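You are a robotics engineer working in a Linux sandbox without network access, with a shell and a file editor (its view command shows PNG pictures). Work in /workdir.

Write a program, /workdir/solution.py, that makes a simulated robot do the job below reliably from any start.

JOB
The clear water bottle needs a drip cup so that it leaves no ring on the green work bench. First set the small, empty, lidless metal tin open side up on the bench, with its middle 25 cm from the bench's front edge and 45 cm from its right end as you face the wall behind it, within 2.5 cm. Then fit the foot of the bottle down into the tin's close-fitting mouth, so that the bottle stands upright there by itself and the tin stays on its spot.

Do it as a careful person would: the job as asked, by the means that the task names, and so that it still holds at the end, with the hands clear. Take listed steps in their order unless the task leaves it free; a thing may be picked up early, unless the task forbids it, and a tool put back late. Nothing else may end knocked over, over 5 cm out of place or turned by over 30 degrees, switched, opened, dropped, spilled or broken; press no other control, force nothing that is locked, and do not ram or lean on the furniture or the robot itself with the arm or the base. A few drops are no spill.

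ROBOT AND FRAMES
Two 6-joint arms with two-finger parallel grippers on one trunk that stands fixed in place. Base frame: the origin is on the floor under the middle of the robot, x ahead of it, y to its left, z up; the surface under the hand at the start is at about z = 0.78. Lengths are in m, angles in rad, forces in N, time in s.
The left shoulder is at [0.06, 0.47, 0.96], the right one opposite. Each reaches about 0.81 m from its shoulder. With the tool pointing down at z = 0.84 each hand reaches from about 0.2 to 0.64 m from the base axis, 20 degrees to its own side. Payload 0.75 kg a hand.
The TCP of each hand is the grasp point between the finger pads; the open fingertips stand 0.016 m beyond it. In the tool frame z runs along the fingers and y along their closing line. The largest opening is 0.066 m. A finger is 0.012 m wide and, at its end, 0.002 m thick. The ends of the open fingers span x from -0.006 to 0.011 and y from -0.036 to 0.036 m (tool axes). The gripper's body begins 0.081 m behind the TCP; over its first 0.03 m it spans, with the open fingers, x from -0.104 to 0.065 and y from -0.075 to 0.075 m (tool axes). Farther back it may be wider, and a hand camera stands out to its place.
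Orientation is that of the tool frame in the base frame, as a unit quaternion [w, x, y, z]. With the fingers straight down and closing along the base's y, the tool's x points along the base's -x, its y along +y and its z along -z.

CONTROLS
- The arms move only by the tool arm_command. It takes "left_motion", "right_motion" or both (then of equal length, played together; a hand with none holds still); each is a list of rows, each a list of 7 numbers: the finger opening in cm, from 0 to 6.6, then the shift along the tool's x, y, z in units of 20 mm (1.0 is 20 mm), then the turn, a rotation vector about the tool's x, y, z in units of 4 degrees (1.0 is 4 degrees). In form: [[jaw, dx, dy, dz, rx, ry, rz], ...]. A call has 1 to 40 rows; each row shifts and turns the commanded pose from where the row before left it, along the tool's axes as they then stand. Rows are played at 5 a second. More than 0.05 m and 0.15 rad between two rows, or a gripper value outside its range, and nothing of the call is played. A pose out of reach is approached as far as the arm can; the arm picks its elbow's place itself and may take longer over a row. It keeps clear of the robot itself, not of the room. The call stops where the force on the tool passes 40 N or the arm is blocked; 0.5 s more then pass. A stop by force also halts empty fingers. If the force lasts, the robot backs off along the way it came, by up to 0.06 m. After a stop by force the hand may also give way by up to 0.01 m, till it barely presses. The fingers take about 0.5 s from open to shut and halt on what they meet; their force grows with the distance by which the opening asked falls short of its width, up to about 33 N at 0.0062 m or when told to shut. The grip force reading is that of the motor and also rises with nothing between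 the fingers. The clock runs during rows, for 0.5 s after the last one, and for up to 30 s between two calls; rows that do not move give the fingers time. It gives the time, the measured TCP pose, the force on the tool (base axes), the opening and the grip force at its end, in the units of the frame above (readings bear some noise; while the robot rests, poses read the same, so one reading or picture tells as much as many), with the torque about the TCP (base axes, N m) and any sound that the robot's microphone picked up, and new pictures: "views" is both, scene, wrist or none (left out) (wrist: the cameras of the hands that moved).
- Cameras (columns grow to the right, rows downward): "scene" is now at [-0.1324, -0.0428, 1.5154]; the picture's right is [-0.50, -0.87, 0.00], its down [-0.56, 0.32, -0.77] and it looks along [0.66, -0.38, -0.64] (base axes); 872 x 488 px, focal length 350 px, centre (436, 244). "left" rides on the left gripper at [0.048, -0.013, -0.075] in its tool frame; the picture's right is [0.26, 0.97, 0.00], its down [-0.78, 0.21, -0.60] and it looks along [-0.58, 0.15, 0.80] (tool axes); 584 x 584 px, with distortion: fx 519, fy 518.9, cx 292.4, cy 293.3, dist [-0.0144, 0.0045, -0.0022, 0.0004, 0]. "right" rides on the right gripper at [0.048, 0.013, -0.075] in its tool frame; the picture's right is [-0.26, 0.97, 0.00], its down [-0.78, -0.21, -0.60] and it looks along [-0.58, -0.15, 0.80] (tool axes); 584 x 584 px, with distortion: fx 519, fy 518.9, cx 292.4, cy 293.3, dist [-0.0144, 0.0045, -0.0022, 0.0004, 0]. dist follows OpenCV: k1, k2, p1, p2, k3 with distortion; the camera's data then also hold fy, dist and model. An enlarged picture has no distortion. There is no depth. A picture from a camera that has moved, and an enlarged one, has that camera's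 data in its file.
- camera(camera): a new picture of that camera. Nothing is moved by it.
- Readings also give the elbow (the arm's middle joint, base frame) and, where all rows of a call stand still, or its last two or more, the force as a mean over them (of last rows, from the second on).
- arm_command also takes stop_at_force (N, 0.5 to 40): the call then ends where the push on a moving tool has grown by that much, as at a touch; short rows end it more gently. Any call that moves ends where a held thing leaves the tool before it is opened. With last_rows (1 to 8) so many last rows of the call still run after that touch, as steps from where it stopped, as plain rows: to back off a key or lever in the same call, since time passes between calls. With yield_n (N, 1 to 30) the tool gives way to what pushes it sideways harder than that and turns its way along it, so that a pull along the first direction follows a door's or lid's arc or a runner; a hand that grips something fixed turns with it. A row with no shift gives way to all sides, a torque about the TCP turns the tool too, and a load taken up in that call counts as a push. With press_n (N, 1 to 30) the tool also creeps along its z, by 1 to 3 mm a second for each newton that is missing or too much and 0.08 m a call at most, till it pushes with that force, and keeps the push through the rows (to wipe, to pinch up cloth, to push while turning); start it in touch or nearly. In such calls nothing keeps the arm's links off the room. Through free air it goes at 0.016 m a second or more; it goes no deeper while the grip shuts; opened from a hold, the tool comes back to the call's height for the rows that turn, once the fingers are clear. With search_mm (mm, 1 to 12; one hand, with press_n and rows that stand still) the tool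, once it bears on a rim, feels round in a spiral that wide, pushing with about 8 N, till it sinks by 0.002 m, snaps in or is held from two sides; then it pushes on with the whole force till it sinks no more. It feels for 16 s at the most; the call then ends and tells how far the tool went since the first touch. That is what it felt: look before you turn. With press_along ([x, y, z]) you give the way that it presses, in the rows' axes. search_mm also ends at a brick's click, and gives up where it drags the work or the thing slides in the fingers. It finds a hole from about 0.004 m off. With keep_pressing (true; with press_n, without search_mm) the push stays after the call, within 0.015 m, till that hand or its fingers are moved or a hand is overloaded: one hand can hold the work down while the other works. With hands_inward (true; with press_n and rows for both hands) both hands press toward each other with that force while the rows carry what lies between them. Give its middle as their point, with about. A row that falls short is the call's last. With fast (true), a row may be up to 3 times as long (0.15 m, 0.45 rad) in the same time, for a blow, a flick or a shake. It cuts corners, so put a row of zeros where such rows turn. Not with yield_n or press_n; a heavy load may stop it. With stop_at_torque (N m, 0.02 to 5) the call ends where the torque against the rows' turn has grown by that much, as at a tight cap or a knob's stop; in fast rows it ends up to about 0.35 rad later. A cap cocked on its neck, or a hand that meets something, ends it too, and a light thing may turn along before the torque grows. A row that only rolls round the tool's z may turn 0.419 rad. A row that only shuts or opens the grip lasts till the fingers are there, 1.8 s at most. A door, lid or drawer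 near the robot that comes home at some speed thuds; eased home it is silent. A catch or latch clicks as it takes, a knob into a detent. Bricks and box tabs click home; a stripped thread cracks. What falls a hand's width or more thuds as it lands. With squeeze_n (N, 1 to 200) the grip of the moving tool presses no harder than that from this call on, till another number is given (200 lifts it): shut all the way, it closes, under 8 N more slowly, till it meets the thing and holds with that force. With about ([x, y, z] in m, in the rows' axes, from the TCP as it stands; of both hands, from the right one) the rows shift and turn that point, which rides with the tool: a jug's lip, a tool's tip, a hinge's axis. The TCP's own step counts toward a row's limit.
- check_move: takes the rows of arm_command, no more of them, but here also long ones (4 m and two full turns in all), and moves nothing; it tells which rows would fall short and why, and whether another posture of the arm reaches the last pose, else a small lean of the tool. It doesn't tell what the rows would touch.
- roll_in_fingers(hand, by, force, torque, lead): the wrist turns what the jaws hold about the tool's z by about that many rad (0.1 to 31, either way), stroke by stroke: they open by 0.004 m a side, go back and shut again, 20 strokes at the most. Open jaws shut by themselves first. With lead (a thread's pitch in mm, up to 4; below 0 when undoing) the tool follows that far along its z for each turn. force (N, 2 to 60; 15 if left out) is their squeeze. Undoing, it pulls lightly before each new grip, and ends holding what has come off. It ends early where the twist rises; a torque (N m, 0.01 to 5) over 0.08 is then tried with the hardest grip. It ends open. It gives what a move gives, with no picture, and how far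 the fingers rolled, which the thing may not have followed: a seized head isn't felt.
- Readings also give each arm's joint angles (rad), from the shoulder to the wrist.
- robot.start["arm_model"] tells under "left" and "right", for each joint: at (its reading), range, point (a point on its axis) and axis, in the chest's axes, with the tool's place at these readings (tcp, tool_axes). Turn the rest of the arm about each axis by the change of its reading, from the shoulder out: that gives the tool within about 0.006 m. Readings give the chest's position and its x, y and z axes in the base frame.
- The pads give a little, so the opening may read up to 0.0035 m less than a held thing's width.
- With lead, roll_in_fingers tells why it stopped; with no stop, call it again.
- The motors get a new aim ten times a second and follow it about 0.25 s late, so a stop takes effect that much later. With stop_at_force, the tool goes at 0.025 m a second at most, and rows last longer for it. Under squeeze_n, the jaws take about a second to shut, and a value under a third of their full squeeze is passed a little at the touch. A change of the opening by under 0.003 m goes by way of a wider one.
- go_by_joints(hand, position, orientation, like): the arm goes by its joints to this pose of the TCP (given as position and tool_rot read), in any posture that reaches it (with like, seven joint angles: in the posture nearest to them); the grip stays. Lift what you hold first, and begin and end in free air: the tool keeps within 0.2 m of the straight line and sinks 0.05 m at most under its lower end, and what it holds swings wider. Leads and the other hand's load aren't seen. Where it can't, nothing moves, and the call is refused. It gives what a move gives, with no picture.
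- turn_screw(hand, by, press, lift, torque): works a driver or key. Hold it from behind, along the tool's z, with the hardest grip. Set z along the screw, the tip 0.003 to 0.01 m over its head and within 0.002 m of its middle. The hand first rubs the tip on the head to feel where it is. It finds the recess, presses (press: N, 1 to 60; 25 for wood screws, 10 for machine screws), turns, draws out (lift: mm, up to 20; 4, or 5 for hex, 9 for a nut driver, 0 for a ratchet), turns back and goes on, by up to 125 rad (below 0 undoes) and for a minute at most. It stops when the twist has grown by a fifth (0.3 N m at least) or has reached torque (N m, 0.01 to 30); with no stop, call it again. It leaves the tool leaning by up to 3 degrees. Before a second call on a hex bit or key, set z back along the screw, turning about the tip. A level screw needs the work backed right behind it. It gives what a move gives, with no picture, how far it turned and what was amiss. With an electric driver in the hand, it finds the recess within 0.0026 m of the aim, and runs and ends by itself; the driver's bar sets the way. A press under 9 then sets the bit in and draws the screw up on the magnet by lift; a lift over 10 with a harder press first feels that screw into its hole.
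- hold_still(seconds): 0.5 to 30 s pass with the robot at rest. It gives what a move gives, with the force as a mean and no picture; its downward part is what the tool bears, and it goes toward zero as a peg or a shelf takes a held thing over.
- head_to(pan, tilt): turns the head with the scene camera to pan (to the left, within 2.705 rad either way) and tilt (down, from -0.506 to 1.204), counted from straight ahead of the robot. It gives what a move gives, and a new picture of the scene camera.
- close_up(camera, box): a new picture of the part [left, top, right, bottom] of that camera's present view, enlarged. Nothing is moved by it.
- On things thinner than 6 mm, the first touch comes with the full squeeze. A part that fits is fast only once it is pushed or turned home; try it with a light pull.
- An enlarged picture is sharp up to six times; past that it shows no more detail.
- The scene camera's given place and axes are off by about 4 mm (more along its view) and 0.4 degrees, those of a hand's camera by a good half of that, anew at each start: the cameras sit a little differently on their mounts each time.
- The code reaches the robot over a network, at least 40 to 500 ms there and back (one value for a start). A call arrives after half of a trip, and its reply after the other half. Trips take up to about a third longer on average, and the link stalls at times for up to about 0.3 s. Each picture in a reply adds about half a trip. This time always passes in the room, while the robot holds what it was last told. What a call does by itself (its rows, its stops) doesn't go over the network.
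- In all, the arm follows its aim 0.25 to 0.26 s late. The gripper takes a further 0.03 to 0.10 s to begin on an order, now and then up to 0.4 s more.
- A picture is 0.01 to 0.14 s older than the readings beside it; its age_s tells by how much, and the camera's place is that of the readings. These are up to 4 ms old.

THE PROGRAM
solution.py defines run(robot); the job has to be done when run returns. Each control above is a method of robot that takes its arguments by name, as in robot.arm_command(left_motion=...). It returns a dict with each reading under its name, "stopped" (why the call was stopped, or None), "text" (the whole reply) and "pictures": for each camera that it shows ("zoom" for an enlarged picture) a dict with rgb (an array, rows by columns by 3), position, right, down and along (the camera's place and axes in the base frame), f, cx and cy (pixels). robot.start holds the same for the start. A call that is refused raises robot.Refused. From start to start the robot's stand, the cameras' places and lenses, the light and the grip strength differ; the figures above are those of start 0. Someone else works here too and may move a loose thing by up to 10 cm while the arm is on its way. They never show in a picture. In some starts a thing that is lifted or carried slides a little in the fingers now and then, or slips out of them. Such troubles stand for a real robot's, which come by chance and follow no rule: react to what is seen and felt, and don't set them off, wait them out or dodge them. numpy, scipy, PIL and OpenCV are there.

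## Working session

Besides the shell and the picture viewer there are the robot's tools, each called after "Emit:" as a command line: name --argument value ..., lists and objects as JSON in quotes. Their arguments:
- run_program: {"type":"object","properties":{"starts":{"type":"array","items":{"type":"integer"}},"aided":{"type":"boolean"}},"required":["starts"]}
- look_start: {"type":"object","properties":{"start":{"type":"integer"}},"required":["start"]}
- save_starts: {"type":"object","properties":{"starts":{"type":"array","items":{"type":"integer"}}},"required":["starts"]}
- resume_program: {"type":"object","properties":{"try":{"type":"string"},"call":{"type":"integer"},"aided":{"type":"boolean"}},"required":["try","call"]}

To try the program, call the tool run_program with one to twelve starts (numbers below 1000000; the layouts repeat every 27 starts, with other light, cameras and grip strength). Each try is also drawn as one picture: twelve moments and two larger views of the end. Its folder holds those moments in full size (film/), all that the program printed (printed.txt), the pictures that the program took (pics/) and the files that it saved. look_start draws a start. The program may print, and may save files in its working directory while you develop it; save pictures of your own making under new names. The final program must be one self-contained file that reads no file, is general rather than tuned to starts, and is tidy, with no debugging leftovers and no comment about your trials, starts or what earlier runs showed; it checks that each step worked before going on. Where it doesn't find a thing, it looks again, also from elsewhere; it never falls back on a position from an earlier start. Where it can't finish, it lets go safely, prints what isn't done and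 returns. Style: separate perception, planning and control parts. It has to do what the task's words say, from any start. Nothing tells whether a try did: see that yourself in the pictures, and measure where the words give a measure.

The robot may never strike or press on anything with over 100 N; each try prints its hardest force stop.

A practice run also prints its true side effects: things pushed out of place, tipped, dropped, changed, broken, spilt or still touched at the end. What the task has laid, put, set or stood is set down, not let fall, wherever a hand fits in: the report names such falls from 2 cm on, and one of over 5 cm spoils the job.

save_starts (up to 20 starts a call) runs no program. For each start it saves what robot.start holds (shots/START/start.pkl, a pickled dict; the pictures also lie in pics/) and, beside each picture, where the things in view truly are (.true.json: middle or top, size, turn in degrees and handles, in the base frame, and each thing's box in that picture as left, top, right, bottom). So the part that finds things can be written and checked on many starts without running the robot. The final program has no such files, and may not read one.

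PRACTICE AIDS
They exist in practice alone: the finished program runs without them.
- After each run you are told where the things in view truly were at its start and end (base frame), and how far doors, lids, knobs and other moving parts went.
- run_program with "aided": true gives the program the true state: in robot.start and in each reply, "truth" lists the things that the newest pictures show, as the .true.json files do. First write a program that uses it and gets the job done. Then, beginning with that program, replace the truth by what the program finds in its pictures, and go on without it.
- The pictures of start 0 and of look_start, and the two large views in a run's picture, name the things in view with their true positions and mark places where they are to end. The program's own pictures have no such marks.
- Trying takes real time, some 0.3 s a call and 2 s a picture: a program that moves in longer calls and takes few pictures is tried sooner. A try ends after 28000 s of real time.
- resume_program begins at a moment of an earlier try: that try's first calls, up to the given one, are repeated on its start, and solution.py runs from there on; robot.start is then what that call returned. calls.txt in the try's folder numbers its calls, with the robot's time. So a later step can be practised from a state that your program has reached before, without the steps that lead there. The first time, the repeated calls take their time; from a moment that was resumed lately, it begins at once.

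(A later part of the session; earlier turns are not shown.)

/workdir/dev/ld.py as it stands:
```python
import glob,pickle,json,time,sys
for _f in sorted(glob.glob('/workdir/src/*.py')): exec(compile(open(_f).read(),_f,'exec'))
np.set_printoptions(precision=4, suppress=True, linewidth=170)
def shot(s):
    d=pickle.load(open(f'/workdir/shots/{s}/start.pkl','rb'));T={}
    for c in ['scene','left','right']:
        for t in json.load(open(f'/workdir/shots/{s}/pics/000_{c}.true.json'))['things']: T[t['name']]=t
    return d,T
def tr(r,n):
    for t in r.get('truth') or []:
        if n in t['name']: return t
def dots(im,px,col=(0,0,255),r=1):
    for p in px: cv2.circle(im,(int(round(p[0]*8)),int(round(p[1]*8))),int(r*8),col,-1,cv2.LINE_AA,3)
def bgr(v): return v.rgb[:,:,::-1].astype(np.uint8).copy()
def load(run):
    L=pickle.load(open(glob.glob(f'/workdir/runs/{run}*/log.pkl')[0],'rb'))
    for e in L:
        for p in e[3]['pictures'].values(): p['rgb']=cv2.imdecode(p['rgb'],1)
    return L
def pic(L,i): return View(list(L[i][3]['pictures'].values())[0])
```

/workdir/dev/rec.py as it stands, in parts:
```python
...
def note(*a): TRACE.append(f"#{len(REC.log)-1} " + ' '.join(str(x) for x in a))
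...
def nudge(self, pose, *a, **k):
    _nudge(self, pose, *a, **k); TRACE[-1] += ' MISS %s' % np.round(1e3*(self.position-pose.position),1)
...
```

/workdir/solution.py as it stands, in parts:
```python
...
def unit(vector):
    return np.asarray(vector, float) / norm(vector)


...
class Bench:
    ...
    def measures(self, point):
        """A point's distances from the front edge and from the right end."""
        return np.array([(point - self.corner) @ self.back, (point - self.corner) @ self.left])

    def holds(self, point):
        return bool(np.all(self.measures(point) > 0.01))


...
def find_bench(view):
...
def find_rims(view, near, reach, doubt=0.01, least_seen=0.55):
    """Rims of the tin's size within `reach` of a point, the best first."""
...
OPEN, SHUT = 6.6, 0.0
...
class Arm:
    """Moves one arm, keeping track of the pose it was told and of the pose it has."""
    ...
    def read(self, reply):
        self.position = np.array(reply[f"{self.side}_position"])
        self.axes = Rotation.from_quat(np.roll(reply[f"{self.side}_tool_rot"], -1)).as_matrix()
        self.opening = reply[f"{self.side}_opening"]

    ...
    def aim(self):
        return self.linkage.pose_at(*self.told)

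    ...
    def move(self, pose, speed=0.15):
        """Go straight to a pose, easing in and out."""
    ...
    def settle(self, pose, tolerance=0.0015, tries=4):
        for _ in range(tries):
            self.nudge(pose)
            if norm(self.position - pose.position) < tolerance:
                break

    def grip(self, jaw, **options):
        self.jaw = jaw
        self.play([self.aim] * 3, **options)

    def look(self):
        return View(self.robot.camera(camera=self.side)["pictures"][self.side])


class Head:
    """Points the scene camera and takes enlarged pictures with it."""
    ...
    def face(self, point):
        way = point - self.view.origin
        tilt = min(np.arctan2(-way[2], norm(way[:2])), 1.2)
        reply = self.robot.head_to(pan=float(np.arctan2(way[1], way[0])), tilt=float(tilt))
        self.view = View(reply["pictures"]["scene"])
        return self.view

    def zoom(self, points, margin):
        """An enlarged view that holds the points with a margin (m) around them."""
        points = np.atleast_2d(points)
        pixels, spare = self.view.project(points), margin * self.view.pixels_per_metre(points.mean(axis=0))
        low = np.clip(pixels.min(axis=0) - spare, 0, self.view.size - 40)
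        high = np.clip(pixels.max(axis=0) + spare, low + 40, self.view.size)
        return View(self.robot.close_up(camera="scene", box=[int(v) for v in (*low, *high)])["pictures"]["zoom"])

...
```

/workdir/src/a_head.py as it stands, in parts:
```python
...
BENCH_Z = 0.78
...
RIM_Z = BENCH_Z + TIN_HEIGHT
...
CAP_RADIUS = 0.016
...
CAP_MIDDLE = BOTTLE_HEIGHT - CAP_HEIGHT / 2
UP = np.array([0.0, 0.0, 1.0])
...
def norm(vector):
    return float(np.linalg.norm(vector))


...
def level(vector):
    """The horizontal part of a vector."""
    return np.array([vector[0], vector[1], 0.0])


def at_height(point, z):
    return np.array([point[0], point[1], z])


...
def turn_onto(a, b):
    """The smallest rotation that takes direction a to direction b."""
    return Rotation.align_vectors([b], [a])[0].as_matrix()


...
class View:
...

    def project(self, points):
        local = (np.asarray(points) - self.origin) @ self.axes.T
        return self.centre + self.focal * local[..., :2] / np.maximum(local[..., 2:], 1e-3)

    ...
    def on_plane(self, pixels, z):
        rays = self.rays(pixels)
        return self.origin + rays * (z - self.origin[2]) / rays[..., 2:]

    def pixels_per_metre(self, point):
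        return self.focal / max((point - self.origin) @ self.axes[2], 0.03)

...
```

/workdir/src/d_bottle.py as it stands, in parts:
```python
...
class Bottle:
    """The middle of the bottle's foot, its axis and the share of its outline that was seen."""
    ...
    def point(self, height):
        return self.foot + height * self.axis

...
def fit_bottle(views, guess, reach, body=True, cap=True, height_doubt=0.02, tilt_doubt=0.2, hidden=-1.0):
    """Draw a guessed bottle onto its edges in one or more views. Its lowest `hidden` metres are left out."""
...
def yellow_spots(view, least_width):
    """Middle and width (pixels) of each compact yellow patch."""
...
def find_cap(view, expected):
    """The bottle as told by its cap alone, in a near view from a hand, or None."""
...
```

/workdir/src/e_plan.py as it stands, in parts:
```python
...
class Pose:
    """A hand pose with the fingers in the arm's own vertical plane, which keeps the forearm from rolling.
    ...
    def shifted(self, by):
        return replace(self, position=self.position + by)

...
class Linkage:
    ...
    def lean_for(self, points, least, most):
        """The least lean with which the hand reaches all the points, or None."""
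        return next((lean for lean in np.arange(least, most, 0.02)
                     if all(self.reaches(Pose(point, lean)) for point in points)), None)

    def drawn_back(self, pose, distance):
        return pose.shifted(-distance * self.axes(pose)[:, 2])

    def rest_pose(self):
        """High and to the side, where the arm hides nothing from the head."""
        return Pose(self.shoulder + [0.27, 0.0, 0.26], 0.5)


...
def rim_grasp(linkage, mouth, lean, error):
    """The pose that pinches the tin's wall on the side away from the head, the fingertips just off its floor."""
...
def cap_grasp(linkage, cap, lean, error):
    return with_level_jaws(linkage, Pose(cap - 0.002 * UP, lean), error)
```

View /workdir/my/a.png

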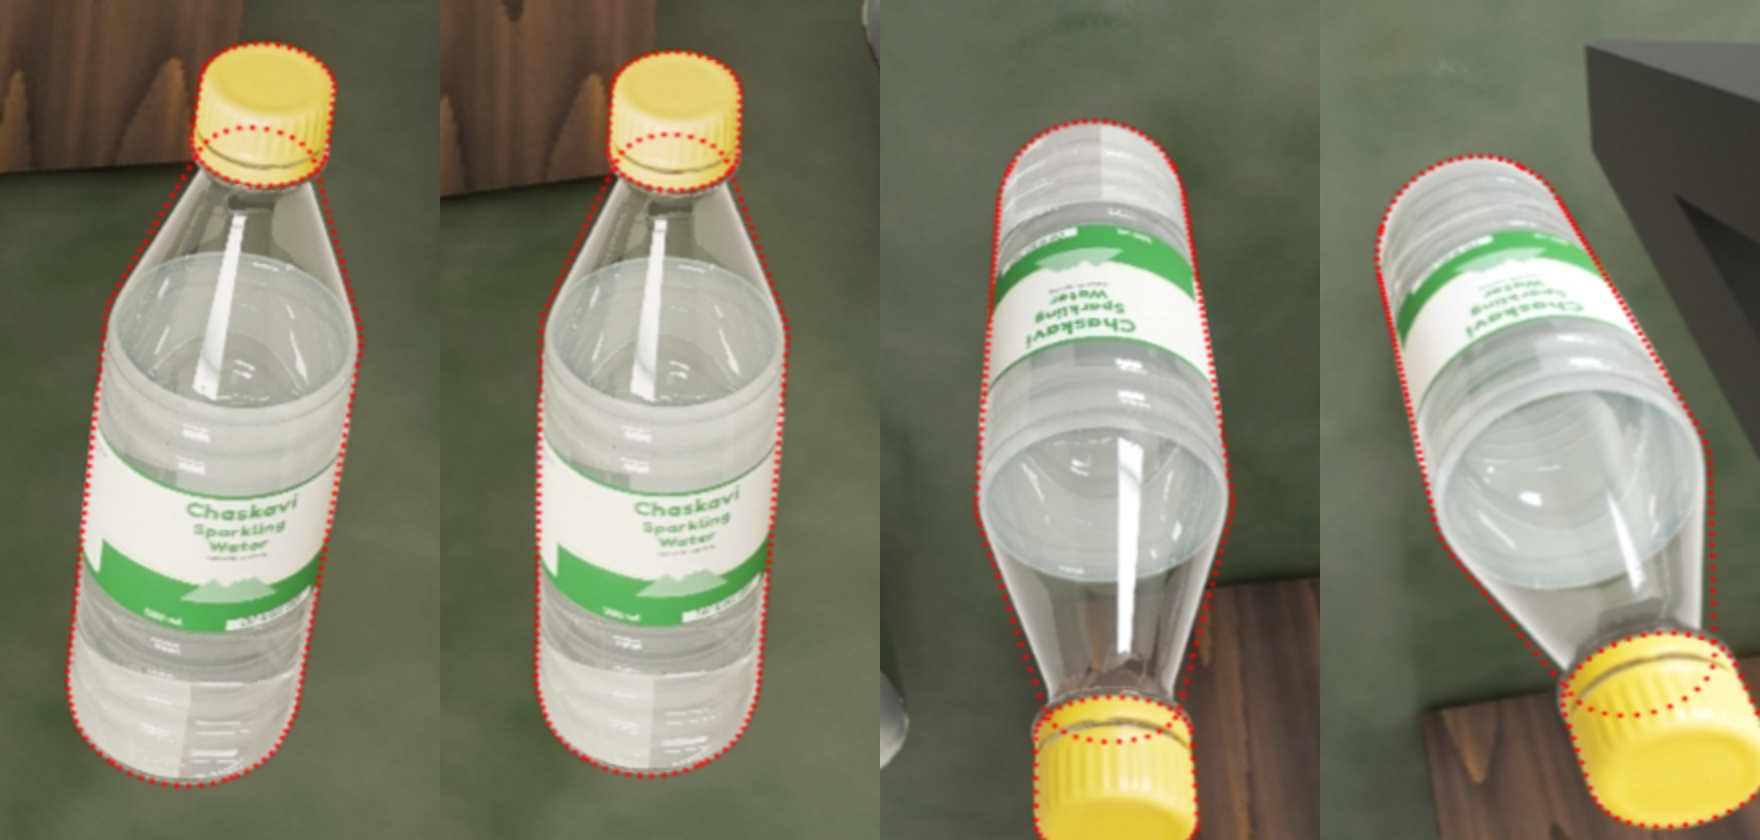

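```bash
cd /workdir; python3 - <<'E'
import re
p='src/d_bottle.py';s=open(p).read()
s=re.sub(r"BODY_PROFILE = .*","BODY_PROFILE = ((0.027, 0.0), (0.030, 0.004), (0.0318, 0.012), (0.0322, 0.115), (0.0313, 0.138), (0.0125, 0.191))",s,1)
s+='''
def find_standing_bottle(view, bench):
    fits = []
    for middle, width in yellow_spots(view, 6):
        cap = view.on_plane(middle, BENCH_Z + CAP_MIDDLE)
        if bench.holds(cap) and 1.4 < width / view.pixels_per_metre(cap) / CAP_RADIUS < 3.2:
            fits.append(fit_bottle([view], Bottle(at_height(cap, BENCH_Z), UP), 0.012, height_doubt=0.001, tilt_doubt=0.01))
    return max((fit for fit in fits if fit.seen > 0.55), key=lambda fit: fit.seen, default=None)

'''
open(p,'w').write(s)
p='src/a_head.py';s=open(p).read()
s=s.replace('''    def project(self, points):''','''    def correct(self, turn, point, to):
        """Turn the camera about a point, then shift it so that this point comes to lie at `to`."""
        self.origin, self.axes = to + turn @ (self.origin - point), self.axes @ turn.T
        return self

    def project(self, points):''')
open(p,'w').write(s)
p='src/e_plan.py';s=open(p).read()
s+='''
def watching_pose(linkage, mouth):
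    """A pose from which the hand's camera sees the tin from the side, across the head's line of sight."""
    side = np.sign(linkage.shoulder[1])
    position = mouth + [-0.04, side * 0.16, 0.08]
    return Pose(position, linkage.lean_for([position], 0.3, 0.9), side * 0.3)


@dataclass
class Hold:
    """Where the bottle's foot and axis lie in the tool's frame."""
    foot: np.ndarray
    axis: np.ndarray


def pose_for_bottle(linkage, hold, foot, near, axis=UP):
    """The hand pose, close to `near`, that puts the held bottle's foot at a point with its axis as given."""
    def misses(x):
        axes = linkage.axes(Pose(x[:3], x[3], x[4]))
        return np.r_[x[:3] + axes @ hold.foot - foot, 0.2 * (axes @ hold.axis - axis)]

    x = least_squares(misses, np.r_[near.position, near.lean, near.roll]).x
    return Pose(x[:3], x[3], x[4])

'''
open(p,'w').write(s)
E
cat > dev/x3.py <<'E'
OFFSET=np.array([0,0,0.])
def T(n):
    for t in REC.last.get('truth') or []:
        if n in t['name']: return t
def show(tag):
    note(tag,*[(n,T(n)['centre'],T(n)['tilt']) for n in ('used-up','water bottle','lid') if T(n)])
def scene_tin(H,near,reach=.12):
    v=H.zoom(near,reach+.04);r=find_rims(v,near,reach,.01,.45)
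    return v.on_plane(v.project(r[0].centre),RIM_Z) if r else None
def run(robot):
    L,R,H=Arm(robot,'left'),Arm(robot,'right'),Head(robot)
    for a in (L,R): a.move(a.linkage.rest_pose())
    bench=find_bench(H.face(np.array([.5,-.1,.8])))
    spot=at_height(bench.corner+.25*bench.back+.45*bench.left,RIM_Z)
    area=np.array([bench.corner+a*bench.back+b*bench.left for a in (0,.6) for b in (0,.9)])
    v=H.zoom(area,0.0);show('survey')
    tin=find_rims(v,spot,.45,.01,.3)[0];tin=scene_tin(H,v.on_plane(v.project(tin.centre),RIM_Z),.04)
    bot=find_standing_bottle(v,bench);note(spot,tin,bot)
    for k in range(4):
        lean=L.linkage.lean_for([tin+.03,spot+[.03,.02,0]],.45,.9);note('lean',lean)
        over=Pose(tin,lean)
        if k==0: L.move(L.linkage.drawn_back(over,.13))
        L.move(L.linkage.drawn_back(over,.06))
        v=L.look();show('hand');rims=find_rims(v,tin,.05,.1,.6)
        if rims and norm(rims[0].centre-tin)<.03:
            again=find_rims(L.look(),tin,.05,.1,.6)
            if again and norm(again[0].centre-rims[0].centre)<.002: break
        L.move(L.linkage.drawn_back(over,.13));tin=scene_tin(H,tin)
    rim=rims[0];err=turn_onto(rim.axis,UP)
    mouth=L.position+err@(rim.centre-L.position);note(rim,mouth)
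    g=rim_grasp(L.linkage,mouth,lean,err);note(g)
    L.move(g.shifted(.025*UP));L.settle(g.shifted(.025*UP),.003)
    rims=find_rims(L.look().correct(err,L.position,L.position),mouth,.02,.01,.3);show('above');note(rims[:1])
    L.jaw=3.0;L.settle(g);L.look();show('at rim');H.zoom(tin,.08)
    L.grip(SHUT);L.look();show('shut');g=L.pose
    L.settle(g.shifted(.015*UP),.004);L.look();show('lifted');H.zoom(tin,.08)
    p=rim_grasp(L.linkage,mouth+spot-tin,lean,err)
    L.move(L.aim.shifted(level(p.position-g.position)),.08);L.settle(p.shifted(.012*UP),.003);L.look();show('carried');H.zoom(spot,.08)
    L.settle(p);L.look();show('down')
    L.grip(2.0);L.move(L.aim.shifted(.06*UP),.08)
    L.jaw=OPEN
    L.move(watching_pose(L.linkage,spot));tin=scene_tin(H,spot,.04);show('released');note(bench.measures(tin))
    rim=find_rims(L.look(),tin,.06,.1)[0];werr=turn_onto(rim.axis,UP);wc=rim.centre;note(rim)
    for k in range(4):
        lean=R.linkage.lean_for([bot.cap+.04*UP,at_height(tin,bot.cap[2]+.04)],.85,1.5);note('lean',lean)
        c=Pose(bot.cap,lean)
        R.move(R.linkage.drawn_back(c,.07))
        b=find_cap(R.look(),bot);show('hand');note(b)
        if b and norm(b.cap-bot.cap)<.035:
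            again=find_cap(R.look(),bot)
            if again and norm(again.cap-b.cap)<.002: break
        R.move(R.linkage.drawn_back(c,.15));bot=find_standing_bottle(H.zoom([bot.foot,bot.cap],.13),bench);note(bot)
    for k,d in enumerate((.04,0)):
        err=turn_onto(b.axis,UP);cap=R.position+err@(b.cap-R.position);note(b,cap)
        g=cap_grasp(R.linkage,cap,lean,err);R.settle(R.linkage.drawn_back(g,d),.003 if d else .0015)
        b=find_cap(R.look(),bot)
    note(b and b.cap);show('at cap');H.zoom([bot.foot,bot.cap],.05)
    R.grip(SHUT);R.look();show('shut');g=R.pose
    R.settle(g.shifted(.03*UP),.003,6);R.look();show('lifted');H.zoom([bot.foot,bot.cap],.06)
    p=g.shifted(.03*UP+level(tin-bot.foot))
    R.move(R.aim.shifted(level(tin-bot.foot)),.06);R.settle(p,.003)
    b=Bottle(tin+.012*UP,UP)
    def measure(b,reach,hidden=-1):
        vs=[H.zoom([tin,tin+.2*UP],.06),L.look().correct(werr,wc,tin)];show('look')
        for v in vs:
            r=find_rims(v,tin,.02,.005,.3)[0];v.correct(np.eye(3),r.centre,tin);note(r)
        b=fit_bottle(vs,b,reach,cap=False,hidden=hidden);note('foot-tin',np.round(1e3*(b.foot-tin),1),'axis',b.axis,'seen',b.seen,'mid-tin',np.round(1e3*(b.point(.1065)-tin),1));return b
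    for k in range(4):
        b=measure(b,.02)
        hold=Hold(R.axes.T@(b.foot-b.cap),R.axes.T@b.axis);mouth=R.position+tin-b.cap+OFFSET
        if norm(level(b.foot-tin-OFFSET))<.0012 and b.tilt<.02: break
        R.settle(pose_for_bottle(R.linkage,hold,mouth+.008*UP,R.pose),.001);b=Bottle(tin+.008*UP,UP)
    for h in (.003,-.002,-.007,-.012,-.017,-.019):
        R.nudge(pose_for_bottle(R.linkage,hold,mouth+h*UP,R.pose));f=R.position+R.axes@hold.foot-mouth+OFFSET;note('pred',np.round(1e3*f,1))
        b=measure(Bottle(tin+f,R.axes@hold.axis),.005,-f[2]+.002)
    R.grip(OPEN);R.look();show('open');R.move(R.linkage.drawn_back(R.aim,.08),.08);R.move(R.linkage.rest_pose());measure(Bottle(tin-.017*UP,UP),.005,.02);H.zoom(tin,.07);show('end')
E
cat src/*.py dev/x3.py dev/rec.py > solution.py; python3 -c "import solution"
```

```text
<stdin>:3: DeprecationWarning: 'count' is passed as positional argument
```

Emit:
run_program --starts '[0]' --aided true

```text
start 0: the program ran to its end; ended at 85 s after 87 calls; force stops 0; side effects: none; picture: runs/006_start0/film.png
truly, at the start (base frame, m): used-up polish tin middle [0.45, 0.08, 0.789], turned -90.0 degrees; green work bench top [0.49, 0.32, 0.78], turned -90.0 degrees; water bottle middle [0.53, -0.2, 0.886], turned -90.0 degrees; lid middle [0.53, -0.2, 0.99], turned -90.0 degrees; sole brush middle [0.55, -0.38, 0.797], turned -70.0 degrees; right bench drawer middle [0.406, -0.187, 0.662], slid to 0.0 (shut 0.0, open 0.33); right small cupboard door middle [0.774, -0.119, 1.002], turned to 0.0 degrees (shut 0.0, open 112.0)
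truly, at the end (base frame, m): used-up polish tin middle [0.467, -0.078, 0.789], turned -100.0 degrees; green work bench top [0.49, 0.32, 0.78], turned -90.0 degrees; water bottle middle [0.467, -0.077, 0.901], turned -75.0 degrees; lid middle [0.467, -0.075, 1.004], turned -75.0 degrees; middle bench drawer middle [0.406, 0.32, 0.662], slid to 0.0 (shut 0.0, open 0.33); right bench drawer middle [0.406, -0.187, 0.662], slid to 0.0 (shut 0.0, open 0.33); left small cupboard door middle [0.774, 0.159, 1.002], turned to 0.0 degrees (shut 0.0, open 112.0); olive duster middle [0.606, 0.434, 0.793], its own corners [[0.668, 0.496, 0.781], [0.549, 0.475, 0.782], [0.549, 0.405, 0.782], [0.67, 0.399, 0.782]], 36% lying open; right small cupboard door middle [0.774, -0.119, 1.002], turned to 0.0 degrees (shut 0.0, open 112.0)
truly, parts that move: right bench drawer slides from 0 (shut) to 330 (open) mm: 0 at the start, 0 to 0 on the way, 0 at the end; right small cupboard door turns from 0 (shut) to 112 (open) degrees: 0 at the start, 0 to 0 on the way, 0 at the end; middle bench drawer slides from 0 (shut) to 330 (open) mm: 0 at the start, 0 to 0 on the way, 0 at the end; left small cupboard door turns from 0 (shut) to 112 (open) degrees: 0 at the start, 0 to 0 on the way, 0 at the end
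```

```bash
cd /workdir; sed -E "s/np.float64//g; s/array//g; s/([0-9]\.[0-9]{4})[0-9]+/\1/g; s/nudge\/nudge/N/; s/'used-up', //; s/'water bottle', //; s/'lid', //; s/ +/ /g; s/\(\[0.53, -0.2, 0.886\], 0\)//; s/\(\[0.53, -0.2, 0.99\], 0\)//; s/ lag \[[^]]*\]//" runs/006_start0/trace.txt | tail -n +8
```

```text
#8 hand ([0.45, 0.08, 0.789], 0)  
#9 Rim(centre=([0.4499, 0.0784, 0.7974]), axis=([-0.0136, -0.0216, 0.9997]), seen=(1.0)) [0.4491 0.0772 0.7974]
#9 Pose(position=([0.4706, 0.1041, 0.8013]), lean=(0.53), roll=(0.0499))
#10 15.7 l run/move [0.4685 0.103 0.8294] dq [ 70 144 -153 1 49] lead [ 4 9 -6 1 2] open 0.0661 0.1 F [-12.7, 8.8, 3.1] 
#11 16.9 l N [0.4732 0.1017 0.8283] dq [ 4 14 -21 7 3] lead [ 4 10 -3 -7 2] open 0.0661 0.1 F [-12.2, 9.6, 2.8] MISS [ 2.6 -2.4 2. ]
#12 18.0 l N [0.472 0.1029 0.8259] dq [ 0 1 7 -5 -6] lead [ 4 -14 9 -7 2] open 0.0661 0.0 F [8.0, -5.7, -1.0] MISS [ 1.4 -1.2 -0.4]
#13 above ([0.45, 0.08, 0.789], 0)  
#13 [Rim(centre=([0.4485, 0.0799, 0.7975]), axis=([-0.0078, -0.0021, 1. ]), seen=(0.4666))]
#14 20.0 l N [0.4705 0.1056 0.8021] dq [ 2 42 22 -65 3] lead [ 2 14 2 -3 5] open 0.03 0.0 F [1.4, -2.4, 5.8] MISS [-0.1 1.5 0.8]
#15 21.1 l N [0.4699 0.1049 0.8009] dq [-2 3 -1 -1 1] lead [-2 16 -9 6 6] open 0.03 0.0 F [-10.6, 10.0, 5.8] MISS [-0.7 0.8 -0.4]
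#16 at rim ([0.45, 0.079, 0.789], 0)  
#18 22.6 l run/grip [0.47 0.1039 0.8015] dq [-1 1 -5 5 6] lead [-1 16 -4 1 0] open 0.0025 33.4 F [-10.0, 10.4, 4.7] 
#19 shut ([0.45, 0.08, 0.79], 2)  
#20 24.5 l N [0.4682 0.1054 0.8091] dq [ 0 -18 -7 45 -7] lead [ -1 -28 -5 -4 7] open 0.0025 32.6 F [0.2, 1.1, -9.7] MISS [-1.8 1.5 -7.4]
#21 25.7 l N [0.47 0.104 0.8174] dq [ 0 -17 6 -12 9] lead [ -1 -25 0 -3 4] open 0.0025 32.9 F [13.2, -11.4, -6.7] MISS [0. 0.1 0.9]
#22 lifted ([0.449, 0.079, 0.806], 2)  
#24 28.9 l run/move [ 0.5008 -0.0554 0.833 ] dq [-144 438 -902 438 2] lead [ -2 9 -13 3 1] open 0.0025 32.8 F [-17.6, 20.9, 1.2] 
#25 30.5 l N [ 0.4983 -0.0555 0.8091] dq [ -3 53 -34 14 -9] lead [-2 2 2 -2 -4] open 0.0025 33.2 F [-19.2, 24.0, 1.9] MISS [ 0.3 -0.9 -4.1]
#26 31.8 l N [ 0.4958 -0.0549 0.8065] dq [-2 -1 7 2 -9] lead [ 1 -38 14 -10 -1] open 0.0025 33.0 F [18.9, -21.4, -5.8] MISS [-2.2 -0.3 -6.7]
#27 33.0 l N [ 0.4973 -0.0538 0.8105] dq [ 3 -10 8 -3 3] lead [ 4 -42 14 -13 3] open 0.0025 32.9 F [20.0, -24.9, -5.4] MISS [-0.7 0.8 -2.7]
#28 carried ([0.473, -0.076, 0.8], 2)  
#30 34.9 l N [ 0.4983 -0.0536 0.8018] dq [ 1 11 10 -27 5] lead [ 3 6 9 -12 -2] open 0.0025 33.4 F [1.0, -1.5, 4.3] MISS [0.3 1. 0.6]
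#31 down ([0.474, -0.075, 0.791], 2)  
#32 36.9 l run/grip [ 0.4985 -0.0536 0.8027] dq [ 0 1 -7 7 -1] lead [ 3 5 15 -19 -1] open 0.0196 0.0 F [-10.0, 11.0, 0.7] 
#33 38.5 l run/move [ 0.4938 -0.0479 0.8277] dq [ 0 -39 -23 106 -1] lead [ 3 -36 -10 2 0] open 0.0196 0.0 F [-0.3, 0.9, -8.2] 
#34 40.4 l run/move [0.4172 0.0801 0.8651] dq [ 44 -503 764 -60 238] lead [ 8 -26 1 6 14] open 0.0658 0.1 F [11.4, -13.9, -4.6] 
#35 released ([0.469, -0.077, 0.789], 0)  
#35 [0.2395 0.4463]
#36 Rim(centre=([ 0.4636, -0.0787, 0.7952]), axis=([-0.0098, -0.0155, 0.9998]), seen=(0.8444))
#36 lean 0.85
#37 43.9 r run/move [ 0.4648 -0.2269 1.0379] dq [ 550 418 378 -1156 4] lead [ 2 15 -8 -7 -1] open 0.0661 0.1 F [-7.9, -6.7, 0.0] 
#38 hand ([0.469, -0.077, 0.789], 0)  
#38 Bottle(foot=([ 0.5309, -0.2087, 0.7725]), axis=([-0.006 , 0.0231, 0.9997]), seen=(1.0))
#39 Bottle(foot=([ 0.5309, -0.2087, 0.7725]), axis=([-0.006 , 0.0231, 0.9997]), seen=(1.0)) [ 0.5293 -0.2026 0.9796]
#40 46.4 r N [ 0.504 -0.2131 1.006 ] dq [-16 162 -82 -86 -27] lead [-5 10 -6 -8 -7] open 0.0661 0.2 F [-12.0, -5.5, -0.7] MISS [0.8 4.3 2. ]
#41 47.6 r N [ 0.5057 -0.2167 1.0046] dq [-8 1 3 -4 -8] lead [ -4 -13 6 -5 -4] open 0.0661 0.0 F [9.7, 6.4, 2.3] MISS [2.5 0.7 0.6]
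#42 Bottle(foot=([ 0.5337, -0.2066, 0.7736]), axis=([-0.0135, 0.0132, 0.9998]), seen=(1.0)) [ 0.5306 -0.2036 0.9804]
#43 49.7 r N [ 0.5293 -0.2044 0.9766] dq [ -2 119 -67 -44 11] lead [ -3 11 -12 -4 0] open 0.0661 0.1 F [-11.7, -4.7, 0.9] MISS [-1.3 -0.8 -1.8]
#44 50.8 r N [ 0.5322 -0.2029 0.9803] dq [ 0 3 -13 1 -1] lead [-3 8 -6 -5 -6] open 0.0661 0.0 F [-12.3, -4.8, -1.5] MISS [1.6 0.7 1.9]
#45 52.0 r N [ 0.5299 -0.2049 0.9753] dq [-1 0 12 0 -5] lead [ -2 -15 1 -5 -2] open 0.0661 0.2 F [11.8, 7.6, 0.2] MISS [-0.7 -1.3 -3.1]
#46 53.1 r N [ 0.5293 -0.2024 0.9766] dq [ 5 -1 0 -6 5] lead [ 4 -16 -11 2 -1] open 0.0661 0.1 F [2.0, 1.0, -4.4] MISS [-1.3 1.2 -1.8]
#47 [ 0.5312 -0.2038 0.9813]
#47 at cap ([0.469, -0.077, 0.789], 0)  
#49 54.9 r run/grip [ 0.5292 -0.202 0.9771] dq [ 1 0 -2 3 5] lead [ 3 -16 -9 -2 -6] open 0.0277 33.0 F [1.2, -2.0, -1.9] 
#50 shut ([0.469, -0.077, 0.789], 0) ([0.529, -0.198, 0.887], 1) ([0.528, -0.196, 0.99], 1)
#51 56.5 r N [ 0.529 -0.2011 0.9941] dq [ 2 -17 -53 96 -2] lead [ 2 -39 -12 -4 -4] open 0.0277 32.9 F [1.5, 0.7, -13.9] MISS [ -0.2 0.9 -13. ]
#52 57.7 r N [ 0.5289 -0.2021 1.0071] dq [ -2 -23 -1 -1 6] lead [ -3 -38 -11 -7 -5] open 0.0277 33.3 F [3.3, 4.1, -11.0] MISS [-0.3 -0.1 0. ]
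#53 lifted ([0.469, -0.077, 0.789], 0) ([0.528, -0.198, 0.917], 1) ([0.528, -0.197, 1.02], 1)
#55 61.1 r run/move [ 0.4733 -0.0865 1.0281] dq [ 229 41 -109 25 -4] lead [ 2 4 -17 0 -1] open 0.0277 33.6 F [-11.3, -10.7, -7.4] 
#56 62.4 r N [ 0.473 -0.0805 1.0069] dq [ 8 44 -12 10 -2] lead [ 2 4 -16 -1 1] open 0.0277 32.7 F [-8.3, -9.3, -3.3] MISS [-0.7 1.2 -0.2]
#58 look ([0.469, -0.077, 0.789], 0) ([0.472, -0.076, 0.917], 1) ([0.471, -0.075, 1.02], 1)
#58 Rim(centre=([ 0.461 , -0.0782, 0.7924]), axis=([ 0.0227, -0.0006, 0.9997]), seen=(0.6333))
#58 Rim(centre=([ 0.4567, -0.0775, 0.7981]), axis=([0.0007, 0.003 , 1. ]), seen=(0.5888))
#58 foot-tin [ 3.5 0.3 10. ] axis [0.0151 0.0097 0.9998] seen 0.8648 mid-tin [ 5.1 1.3 116.5]
#59 64.2 r N [ 0.4671 -0.0827 1.0057] dq [ 4 -20 41 -35 -4] lead [ 3 -40 3 -13 -3] open 0.0277 32.8 F [15.0, 12.8, -4.7] MISS [0.7 0.1 0.8]
#60 65.4 r N [ 0.4663 -0.0828 1.0051] dq [ 1 -2 5 -4 -1] lead [ 2 -40 6 -18 -2] open 0.0277 33.0 F [14.7, 11.8, -4.5] MISS [-0.1 0. 0.2]
#62 look ([0.469, -0.077, 0.789], 0) ([0.467, -0.077, 0.915], 2) ([0.464, -0.077, 1.019], 2)
#62 Rim(centre=([ 0.4607, -0.0782, 0.7932]), axis=([0.0097, 0.0005, 1. ]), seen=(0.6222))
#62 Rim(centre=([ 0.4566, -0.0773, 0.7981]), axis=([-0.0002, 0.0022, 1. ]), seen=(0.6111))
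#62 foot-tin [ 0.1 -0.2 -10.5] axis [-0.0057 -0.0031 1. ] seen 0.5611 mid-tin [-0.6 -0.6 96. ]
#63 67.3 r N [ 0.4677 -0.0812 1.0203] dq [ 0 -10 -38 45 -3] lead [ 2 -38 -17 2 -1] open 0.0277 33.2 F [0.8, 0.2, -13.1] MISS [0.3 0.7 1.7]
#63 pred [1.9 1.6 4.7]
#65 look ([0.469, -0.077, 0.789], 0) ([0.469, -0.076, 0.931], 2) ([0.465, -0.075, 1.034], 2)
#65 Rim(centre=([ 0.4614, -0.0782, 0.7918]), axis=([ 0.0259, -0.0013, 0.9997]), seen=(0.6777))
#65 Rim(centre=([ 0.4567, -0.0776, 0.798 ]), axis=([0.0005, 0.0028, 1. ]), seen=(0.7333))
#65 foot-tin [ 4.8 -0.1 -6.5] axis [-0.0438 0.0189 0.9989] seen 0.5641 mid-tin [ 0.1 1.9 99.9]
#66 69.5 r N [ 0.4656 -0.0819 1.0102] dq [ 2 8 15 -8 6] lead [ 0 3 -1 -9 -2] open 0.0277 32.7 F [1.4, -0.5, 2.7] MISS [-1.8 0. -3.4]
#66 pred [-3.4 -0.4 -5.4]
#68 look ([0.469, -0.077, 0.789], 0) ([0.465, -0.077, 0.92], 1) ([0.463, -0.076, 1.024], 1)
#68 Rim(centre=([ 0.4611, -0.0782, 0.7924]), axis=([ 0.02 , -0.0002, 0.9998]), seen=(0.6111))
#68 Rim(centre=([ 0.4568, -0.0777, 0.798 ]), axis=([-0.0019, 0.0037, 1. ]), seen=(0.6444))
#68 foot-tin [-2.7 -0.7 15. ] axis [-0.0026 0.0082 1. ] seen 0.8650 mid-tin [ -3. 0.2 121.5]
#69 71.2 r N [ 0.4677 -0.0825 1.0085] dq [ -3 4 4 -14 -5] lead [ -2 3 -1 -10 -3] open 0.0277 33.3 F [0.9, 2.2, 3.3] MISS [ 0.3 -0.6 -0.1]
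#69 pred [-0.2 -0.4 -7.1]
#71 look ([0.469, -0.077, 0.789], 0) ([0.468, -0.077, 0.919], 1) ([0.465, -0.077, 1.022], 1)
#71 Rim(centre=([ 0.4612, -0.0782, 0.7925]), axis=([0.0099, 0.0007, 1. ]), seen=(0.6111))
#71 Rim(centre=([ 0.4567, -0.0775, 0.7981]), axis=([-0.0011, 0.0032, 1. ]), seen=(0.6333))
#71 foot-tin [ 0.6 -0.8 13.8] axis [-0.0149 0.0052 0.9999] seen 0.8641 mid-tin [ -0.9 -0.2 120.3]
#72 72.8 r N [ 0.468 -0.0815 1.0042] dq [ 1 7 5 -14 1] lead [ 3 2 3 -12 -1] open 0.0277 32.6 F [2.1, 0.4, 1.2] MISS [0.6 0.4 0.6]
#72 pred [ 0.5 0.6 -11.4]
#74 look ([0.469, -0.077, 0.789], 0) ([0.467, -0.076, 0.914], 1) ([0.465, -0.076, 1.017], 1)
#74 Rim(centre=([ 0.4609, -0.0782, 0.7926]), axis=([ 0.0172, -0.0007, 0.9999]), seen=(0.6333))
#74 Rim(centre=([ 0.4565, -0.0774, 0.7981]), axis=([0.0013, 0.0015, 1. ]), seen=(0.5888))
#74 foot-tin [ 1.3 -0.3 -3.9] axis [-0.026 0.0164 0.9995] seen 0.7530 mid-tin [ -1.5 1.5 102.6]
#75 74.5 r N [ 0.4675 -0.0815 0.9983] dq [ 1 6 13 -19 2] lead [ 2 0 4 -11 -3] open 0.0277 33.1 F [1.4, 0.2, 3.2] MISS [ 0.1 0.4 -0.3]
#75 pred [ -0. 0.8 -17.3]
#77 look ([0.469, -0.077, 0.789], 0) ([0.467, -0.076, 0.908], 1) ([0.465, -0.076, 1.012], 1)
#77 Rim(centre=([ 0.4602, -0.0781, 0.794 ]), axis=([ 0.0046, -0.0011, 1. ]), seen=(0.5666))
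#77 Rim(centre=([ 0.4564, -0.0773, 0.7982]), axis=([0.002 , 0.0008, 1. ]), seen=(0.5666))
#77 foot-tin [ 1.4 -0.1 -12.8] axis [-0.0267 0.0159 0.9995] seen 0.7484 mid-tin [-1.4 1.6 93.6]
#78 76.1 r N [ 0.4668 -0.0819 0.9963] dq [ 0 1 4 -2 0] lead [ 2 0 3 -13 -5] open 0.0277 33.0 F [1.4, 2.3, 3.0] MISS [-0.6 0. -0.3]
#78 pred [ -1.1 -0.2 -19.3]
#80 look ([0.469, -0.077, 0.789], 0) ([0.466, -0.077, 0.906], 1) ([0.464, -0.076, 1.01], 1)
#80 Rim(centre=([ 0.4599, -0.0781, 0.7941]), axis=([0.0135, 0.0012, 0.9999]), seen=(0.5888))
#80 Rim(centre=([ 0.4566, -0.0774, 0.7982]), axis=([0.0006, 0.0014, 1. ]), seen=(0.5777))
#80 foot-tin [ 0.3 -1. -15.1] axis [-0.0237 0.0182 0.9996] seen 0.7423 mid-tin [-2.2 0.9 91.3]
#81 78.8 r run/grip [ 0.4667 -0.0822 0.9953] dq [ 0 1 1 1 -2] lead [ 2 -1 2 -14 -3] open 0.0655 0.0 F [-0.9, -2.3, -1.7] 
#82 open ([0.467, -0.078, 0.789], 0) ([0.467, -0.077, 0.901], 1) ([0.467, -0.075, 1.004], 1)
#83 80.6 r run/move [ 0.4254 -0.1214 1.0407] dq [ 0 -226 148 73 -6] lead [ 2 -18 -2 12 3] open 0.0655 0.0 F [11.7, 9.5, -2.1] 
#84 84.2 r run/move [ 0.3247 -0.4711 1.2184] dq [-766 -541 -249 1139 28] lead [ 4 23 -24 8 4] open 0.0655 0.0 F [-4.6, 2.8, -9.3] 
#86 look ([0.467, -0.078, 0.789], 0) ([0.467, -0.077, 0.901], 1) ([0.467, -0.075, 1.004], 1)
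#86 Rim(centre=([ 0.4595, -0.0789, 0.7902]), axis=([ 0.0451, -0.0028, 0.999 ]), seen=(0.5888))
#86 Rim(centre=([ 0.454 , -0.0774, 0.7982]), axis=([ 0.0027, -0.0013, 1. ]), seen=(0.5))
#86 foot-tin [ 0.3 -0.9 -1.1] axis [-0.0036 0.0187 0.9998] seen 0.9411 mid-tin [ -0.1 1.1 105.4]
#87 end ([0.467, -0.078, 0.789], 0) ([0.467, -0.077, 0.901], 1) ([0.467, -0.075, 1.004], 1)
```

```bash
cd /workdir; cat > /tmp/t.py <<'E'
exec(open('/workdir/dev/ld.py').read())
L=load('006')
def sq(i):
    im=bgr(pic(L,i));h,w=im.shape[:2];im=cv2.resize(im[:,(w-h)//2:(w+h)//2],(400,400),interpolation=cv2.INTER_AREA);cv2.putText(im,str(i),(5,20),0,.7,(0,0,255),2);return im
cv2.imwrite('my/a.png',np.vstack([np.hstack([sq(i) for i in r]) for r in [(13,22,23,53),(61,62,86,87)]]))
E
python3 /tmp/t.py
```

```text
(no output)
```

View /workdir/my/a.png

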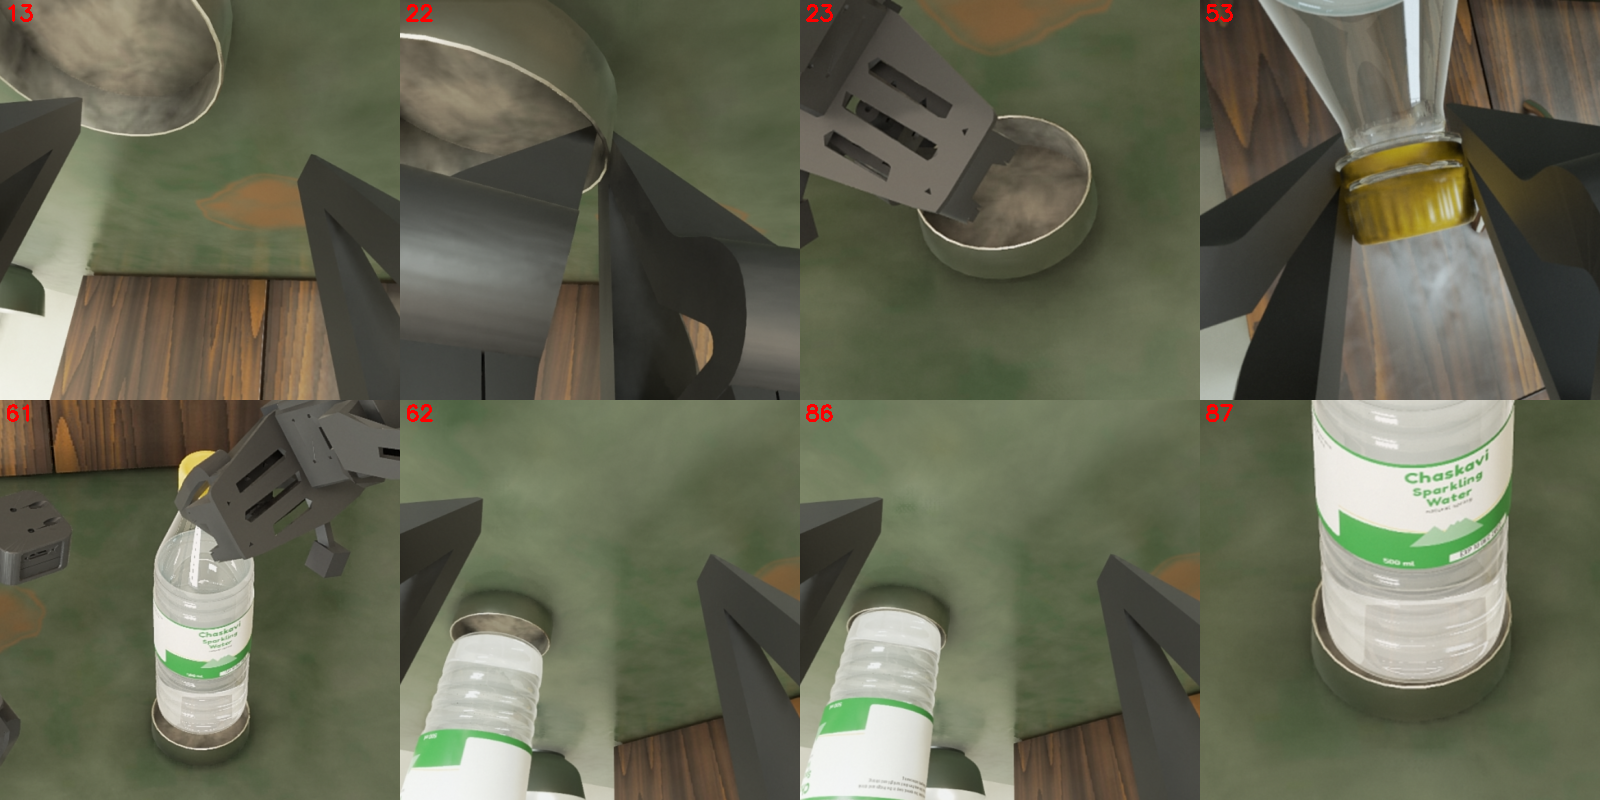

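```bash
cd /workdir; cat > dev/state.py <<'E'
exec(open('/workdir/dev/ld.py').read())
L=load(sys.argv[1]);n=int(sys.argv[2])
class F: start=L[0][3]
told={};jaw={}
for s in ('left','right'):
    a=Arm(F,s);p,R=a.told;j=6.6
    for name,w,kw,r in L[1:n+1]:
        for row in kw.get(s+'_motion',[]):
            p=p+R@np.array(row[1:4])*.02;R=R@Rotation.from_rotvec(np.array(row[4:])*4,degrees=True).as_matrix();j=row[0]
        if s+'_motion' in kw and r['stopped']: a.read(r);p,R=a.position,a.axes
    told[s]=(p.tolist(),R.tolist(),j)
print('MODEL=',L[0][3]['arm_model']);print('TOLD=',told)
print('''
def resumed(robot):
    robot.start.setdefault('arm_model',MODEL);arms=[]
    for s in ('left','right'):
        a=Arm(robot,s);a.told=(np.array(TOLD[s][0]),np.array(TOLD[s][1]));a.jaw=TOLD[s][2];arms.append(a)
    robot.start['pictures']=robot.camera(camera='scene')['pictures']
    return (*arms,Head(robot))
def T(n):
    for t in REC.last.get('truth') or []:
        if n in t['name']: return t
def rel():
    mid=np.array(T('water bottle')['centre']);lid=np.array(T('lid')['centre']);ax=unit(lid-mid);tin=at_height(T('used-up')['centre'],RIM_Z)
    return mid-ax*.1065-tin,ax,tin
def show(tag):
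    f,ax,tin=rel();note(tag,'TRUE foot-tin',np.round(1e3*f,1),'axis',ax[:2].round(3),'tin',T('used-up')['centre'],T('used-up')['tilt'],T('water bottle')['foot_top_z'])
''')
E
python3 dev/state.py 006 80 > /tmp/state.py; sed -n '78,82p' runs/006_start0/calls.txt
cat > dev/x4.py <<'E'
def run(robot):
    L,R,H=resumed(robot);L.look();show('begin')
    R.leads=np.array([[-3,-39,-16,-13,-3],[3,2,3,0,3]])*1e-3
    g=R.pose
    for k in range(1,9):
        R.nudge(g.shifted(np.array([.001,.0005,-.003*k])));show(k)
    L.look();show('pic')
    for k in range(3):
        R.move(R.aim.shifted(-.005*UP));show('press')
    L.look();show('pic')
    R.move(R.aim.shifted(.05*UP),.03);show('up');R.move(R.aim.shifted(.02*UP),.03);show('up');L.look();show('pic')
E
cat src/*.py /tmp/state.py dev/x4.py dev/rec.py > solution.py; python3 -c "import solution"
cat > dev/tr <<'E'
#!/bin/bash
sed -E "s/np.float64//g; s/array//g; s/([0-9]\.[0-9]{4})[0-9]+/\1/g; s/nudge\/nudge/N/; s/ +/ /g; s/\[ /[/g; s/ lag \[[^]]*\]//" /workdir/runs/$1*/trace.txt
E
chmod +x dev/tr
```

```text
78 76.1 s arm_command
79 76.2 s close_up
80 76.3 s camera
81 78.8 s arm_command
82 78.8 s camera
```

Emit:
resume_program --try "runs/006_start0" --call 80 --aided true

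```text
start 0: the program ran to its end; ended at 94 s after 18 calls; force stops 0; side effects: bottle is still touched; bottle/cap is still touched; picture: runs/007_start0/film.png
truly, at the start (base frame, m): used-up polish tin middle [0.45, 0.08, 0.789], turned -90.0 degrees; green work bench top [0.49, 0.32, 0.78], turned -90.0 degrees; water bottle middle [0.53, -0.2, 0.886], turned -90.0 degrees; lid middle [0.53, -0.2, 0.99], turned -90.0 degrees; sole brush middle [0.55, -0.38, 0.797], turned -70.0 degrees; right bench drawer middle [0.406, -0.187, 0.662], slid to 0.0 (shut 0.0, open 0.33); right small cupboard door middle [0.774, -0.119, 1.002], turned to 0.0 degrees (shut 0.0, open 112.0)
truly, at the end (base frame, m): used-up polish tin middle [0.472, -0.072, 0.789], turned -101.0 degrees; green work bench top [0.49, 0.32, 0.78], turned -90.0 degrees; water bottle middle [0.463, -0.077, 0.899], turned -75.0 degrees; lid middle [0.452, -0.083, 1.002], turned -75.0 degrees; middle bench drawer middle [0.406, 0.32, 0.662], slid to 0.0 (shut 0.0, open 0.33); right small cupboard door middle [0.774, -0.119, 1.002], turned to 0.0 degrees (shut 0.0, open 112.0); right bench drawer middle [0.406, -0.187, 0.662], slid to 0.0 (shut 0.0, open 0.33); sole brush middle [0.55, -0.38, 0.797], turned -70.0 degrees; left small cupboard door middle [0.774, 0.159, 1.002], turned to 0.0 degrees (shut 0.0, open 112.0); olive duster middle [0.606, 0.434, 0.793], its own corners [[0.668, 0.496, 0.781], [0.549, 0.475, 0.782], [0.549, 0.405, 0.782], [0.67, 0.399, 0.782]], 36% lying open
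truly, parts that move: right bench drawer slides from 0 (shut) to 330 (open) mm: 0 at the start, 0 to 0 on the way, 0 at the end; right small cupboard door turns from 0 (shut) to 112 (open) degrees: 0 at the start, 0 to 0 on the way, 0 at the end; middle bench drawer slides from 0 (shut) to 330 (open) mm: 0 at the start, 0 to 0 on the way, 0 at the end; left small cupboard door turns from 0 (shut) to 112 (open) degrees: 0 at the start, 0 to 0 on the way, 0 at the end
```

```bash
cd /workdir; dev/tr 007
```

```text
#2 begin TRUE foot-tin [-1. -1. 1.5] axis [-0.019 0.01 ] tin [0.469, -0.077, 0.789] 0 [0.799, 1.014]
#3 77.7 r N [0.468 -0.0806 0.9917] dq [0 11 0 -11 0] lead [2 -2 3 -10 -5] open 0.0277 33.1 F [-0.1, -1.5, 3.4] MISS [0.3 0.7 -1.5]
#3 1 TRUE foot-tin [0.1 2. -2.5] axis [-0.019 0. ] tin [0.469, -0.077, 0.789] 0 [0.794, 1.009]
#4 78.9 r N [0.4682 -0.0805 0.9913] dq [0 0 4 -9 -1] lead [2 -2 5 -6 -4] open 0.0274 33.3 F [4.3, 2.7, 4.1] MISS [0.5 0.8 1.1]
#4 2 TRUE foot-tin [0. 2. -3.5] axis [-0.019 0. ] tin [0.469, -0.077, 0.789] 0 [0.794, 1.009]
#5 80.3 r N [0.4685 -0.0801 0.9909] dq [0 0 7 -17 -3] lead [2 1 5 5 -1] open 0.0274 33.4 F [1.1, 0.1, 1.7] MISS [0.8 1.2 3.7]
#5 3 TRUE foot-tin [2.1 -0. -3.5] axis [-0.029 0.01 ] tin [0.469, -0.076, 0.789] 1 [0.794, 1.009]
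#6 81.5 r N [0.4691 -0.0808 0.9906] dq [-2 0 0 0 8] lead [3 8 10 9 -1] open 0.0274 33.0 F [8.2, 6.4, 9.0] MISS [1.4 0.5 6.4]
#6 4 TRUE foot-tin [1.1 1. -3.5] axis [-0.019 0. ] tin [0.469, -0.076, 0.789] 1 [0.793, 1.008]
#7 82.6 r N [0.4688 -0.0805 0.9905] dq [1 -1 6 -12 -4] lead [3 20 14 11 -3] open 0.0274 32.7 F [7.8, 5.3, 14.2] MISS [1.1 0.8 9.3]
#7 5 TRUE foot-tin [2.1 0. -3.5] axis [-0.029 0. ] tin [0.469, -0.075, 0.789] 1 [0.793, 1.008]
#8 83.8 r N [0.4694 -0.081 0.9903] dq [-1 0 3 -7 3] lead [5 37 19 14 -6] open 0.0274 32.9 F [2.3, -0.4, 14.3] MISS [1.7 0.3 12.1]
#8 6 TRUE foot-tin [1. 0. -4.5] axis [-0.019 0. ] tin [0.469, -0.075, 0.789] 1 [0.793, 1.008]
#9 85.0 r N [0.4691 -0.0805 0.99 ] dq [1 0 3 -7 -6] lead [4 57 27 16 0] open 0.0274 33.0 F [0.0, -1.8, 24.3] MISS [1.4 0.8 14.8]
#9 7 TRUE foot-tin [1.1 1. -4.5] axis [-0.029 -0.01 ] tin [0.47, -0.074, 0.789] 1 [0.793, 1.008]
#10 86.4 r N [0.4691 -0.0802 0.9897] dq [0 0 4 -9 0] lead [4 81 35 17 5] open 0.0274 32.7 F [-1.0, -0.3, 32.5] MISS [1.4 1.1 17.5]
#10 8 TRUE foot-tin [1.1 0. -4.5] axis [-0.029 0. ] tin [0.47, -0.074, 0.789] 1 [0.793, 1.007]
#11 pic TRUE foot-tin [1.1 0. -4.5] axis [-0.029 0. ] tin [0.47, -0.074, 0.789] 1 [0.793, 1.007]
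#12 87.6 r run/move [0.4686 -0.0791 0.9894] dq [2 0 5 -12 0] lead [2 89 36 16 5] open 0.0274 32.9 F [-1.1, -3.3, 34.6] 
#12 press TRUE foot-tin [2.1 0. -4.4] axis [-0.039 0. ] tin [0.47, -0.073, 0.789] 1 [0.792, 1.007]
#13 88.8 r run/move [0.4693 -0.0779 0.9888] dq [1 3 3 -17 0] lead [1 95 38 18 5] open 0.0274 33.1 F [-2.3, -1.9, 35.4] 
#13 press TRUE foot-tin [0.1 0. -4.5] axis [-0.029 0. ] tin [0.471, -0.072, 0.789] 1 [0.792, 1.007]
#14 90.0 r run/move [0.4699 -0.077 0.9882] dq [0 3 4 -15 -2] lead [1 101 40 19 7] open 0.0274 33.3 F [-4.2, -2.4, 37.6] 
#14 press TRUE foot-tin [1.1 1. -4.4] axis [-0.039 0. ] tin [0.472, -0.072, 0.789] 1 [0.792, 1.008]
#15 pic TRUE foot-tin [1.1 1. -4.4] axis [-0.039 0. ] tin [0.472, -0.072, 0.789] 1 [0.792, 1.008]
#16 92.7 r run/move [0.4611 -0.0825 0.9841] dq [4 -5 -34 142 -19] lead [-3 29 7 22 25] open 0.0277 33.1 F [-3.3, -2.5, 8.3] 
#16 up TRUE foot-tin [1.3 -0.9 -5.1] axis [-0.087 -0.029] tin [0.472, -0.071, 0.789] 1 [0.789, 1.008]
#17 94.2 r run/move [0.4587 -0.0852 0.9849] dq [0 0 -27 74 5] lead [-3 3 0 7 20] open 0.0274 32.9 F [-5.2, -5.1, -1.5] 
#17 up TRUE foot-tin [2.3 1.2 -4.7] axis [-0.106 -0.058] tin [0.472, -0.072, 0.789] 1 [0.789, 1.009]
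#18 pic TRUE foot-tin [2.3 1.2 -4.7] axis [-0.106 -0.058] tin [0.472, -0.072, 0.789] 1 [0.789, 1.009]
```

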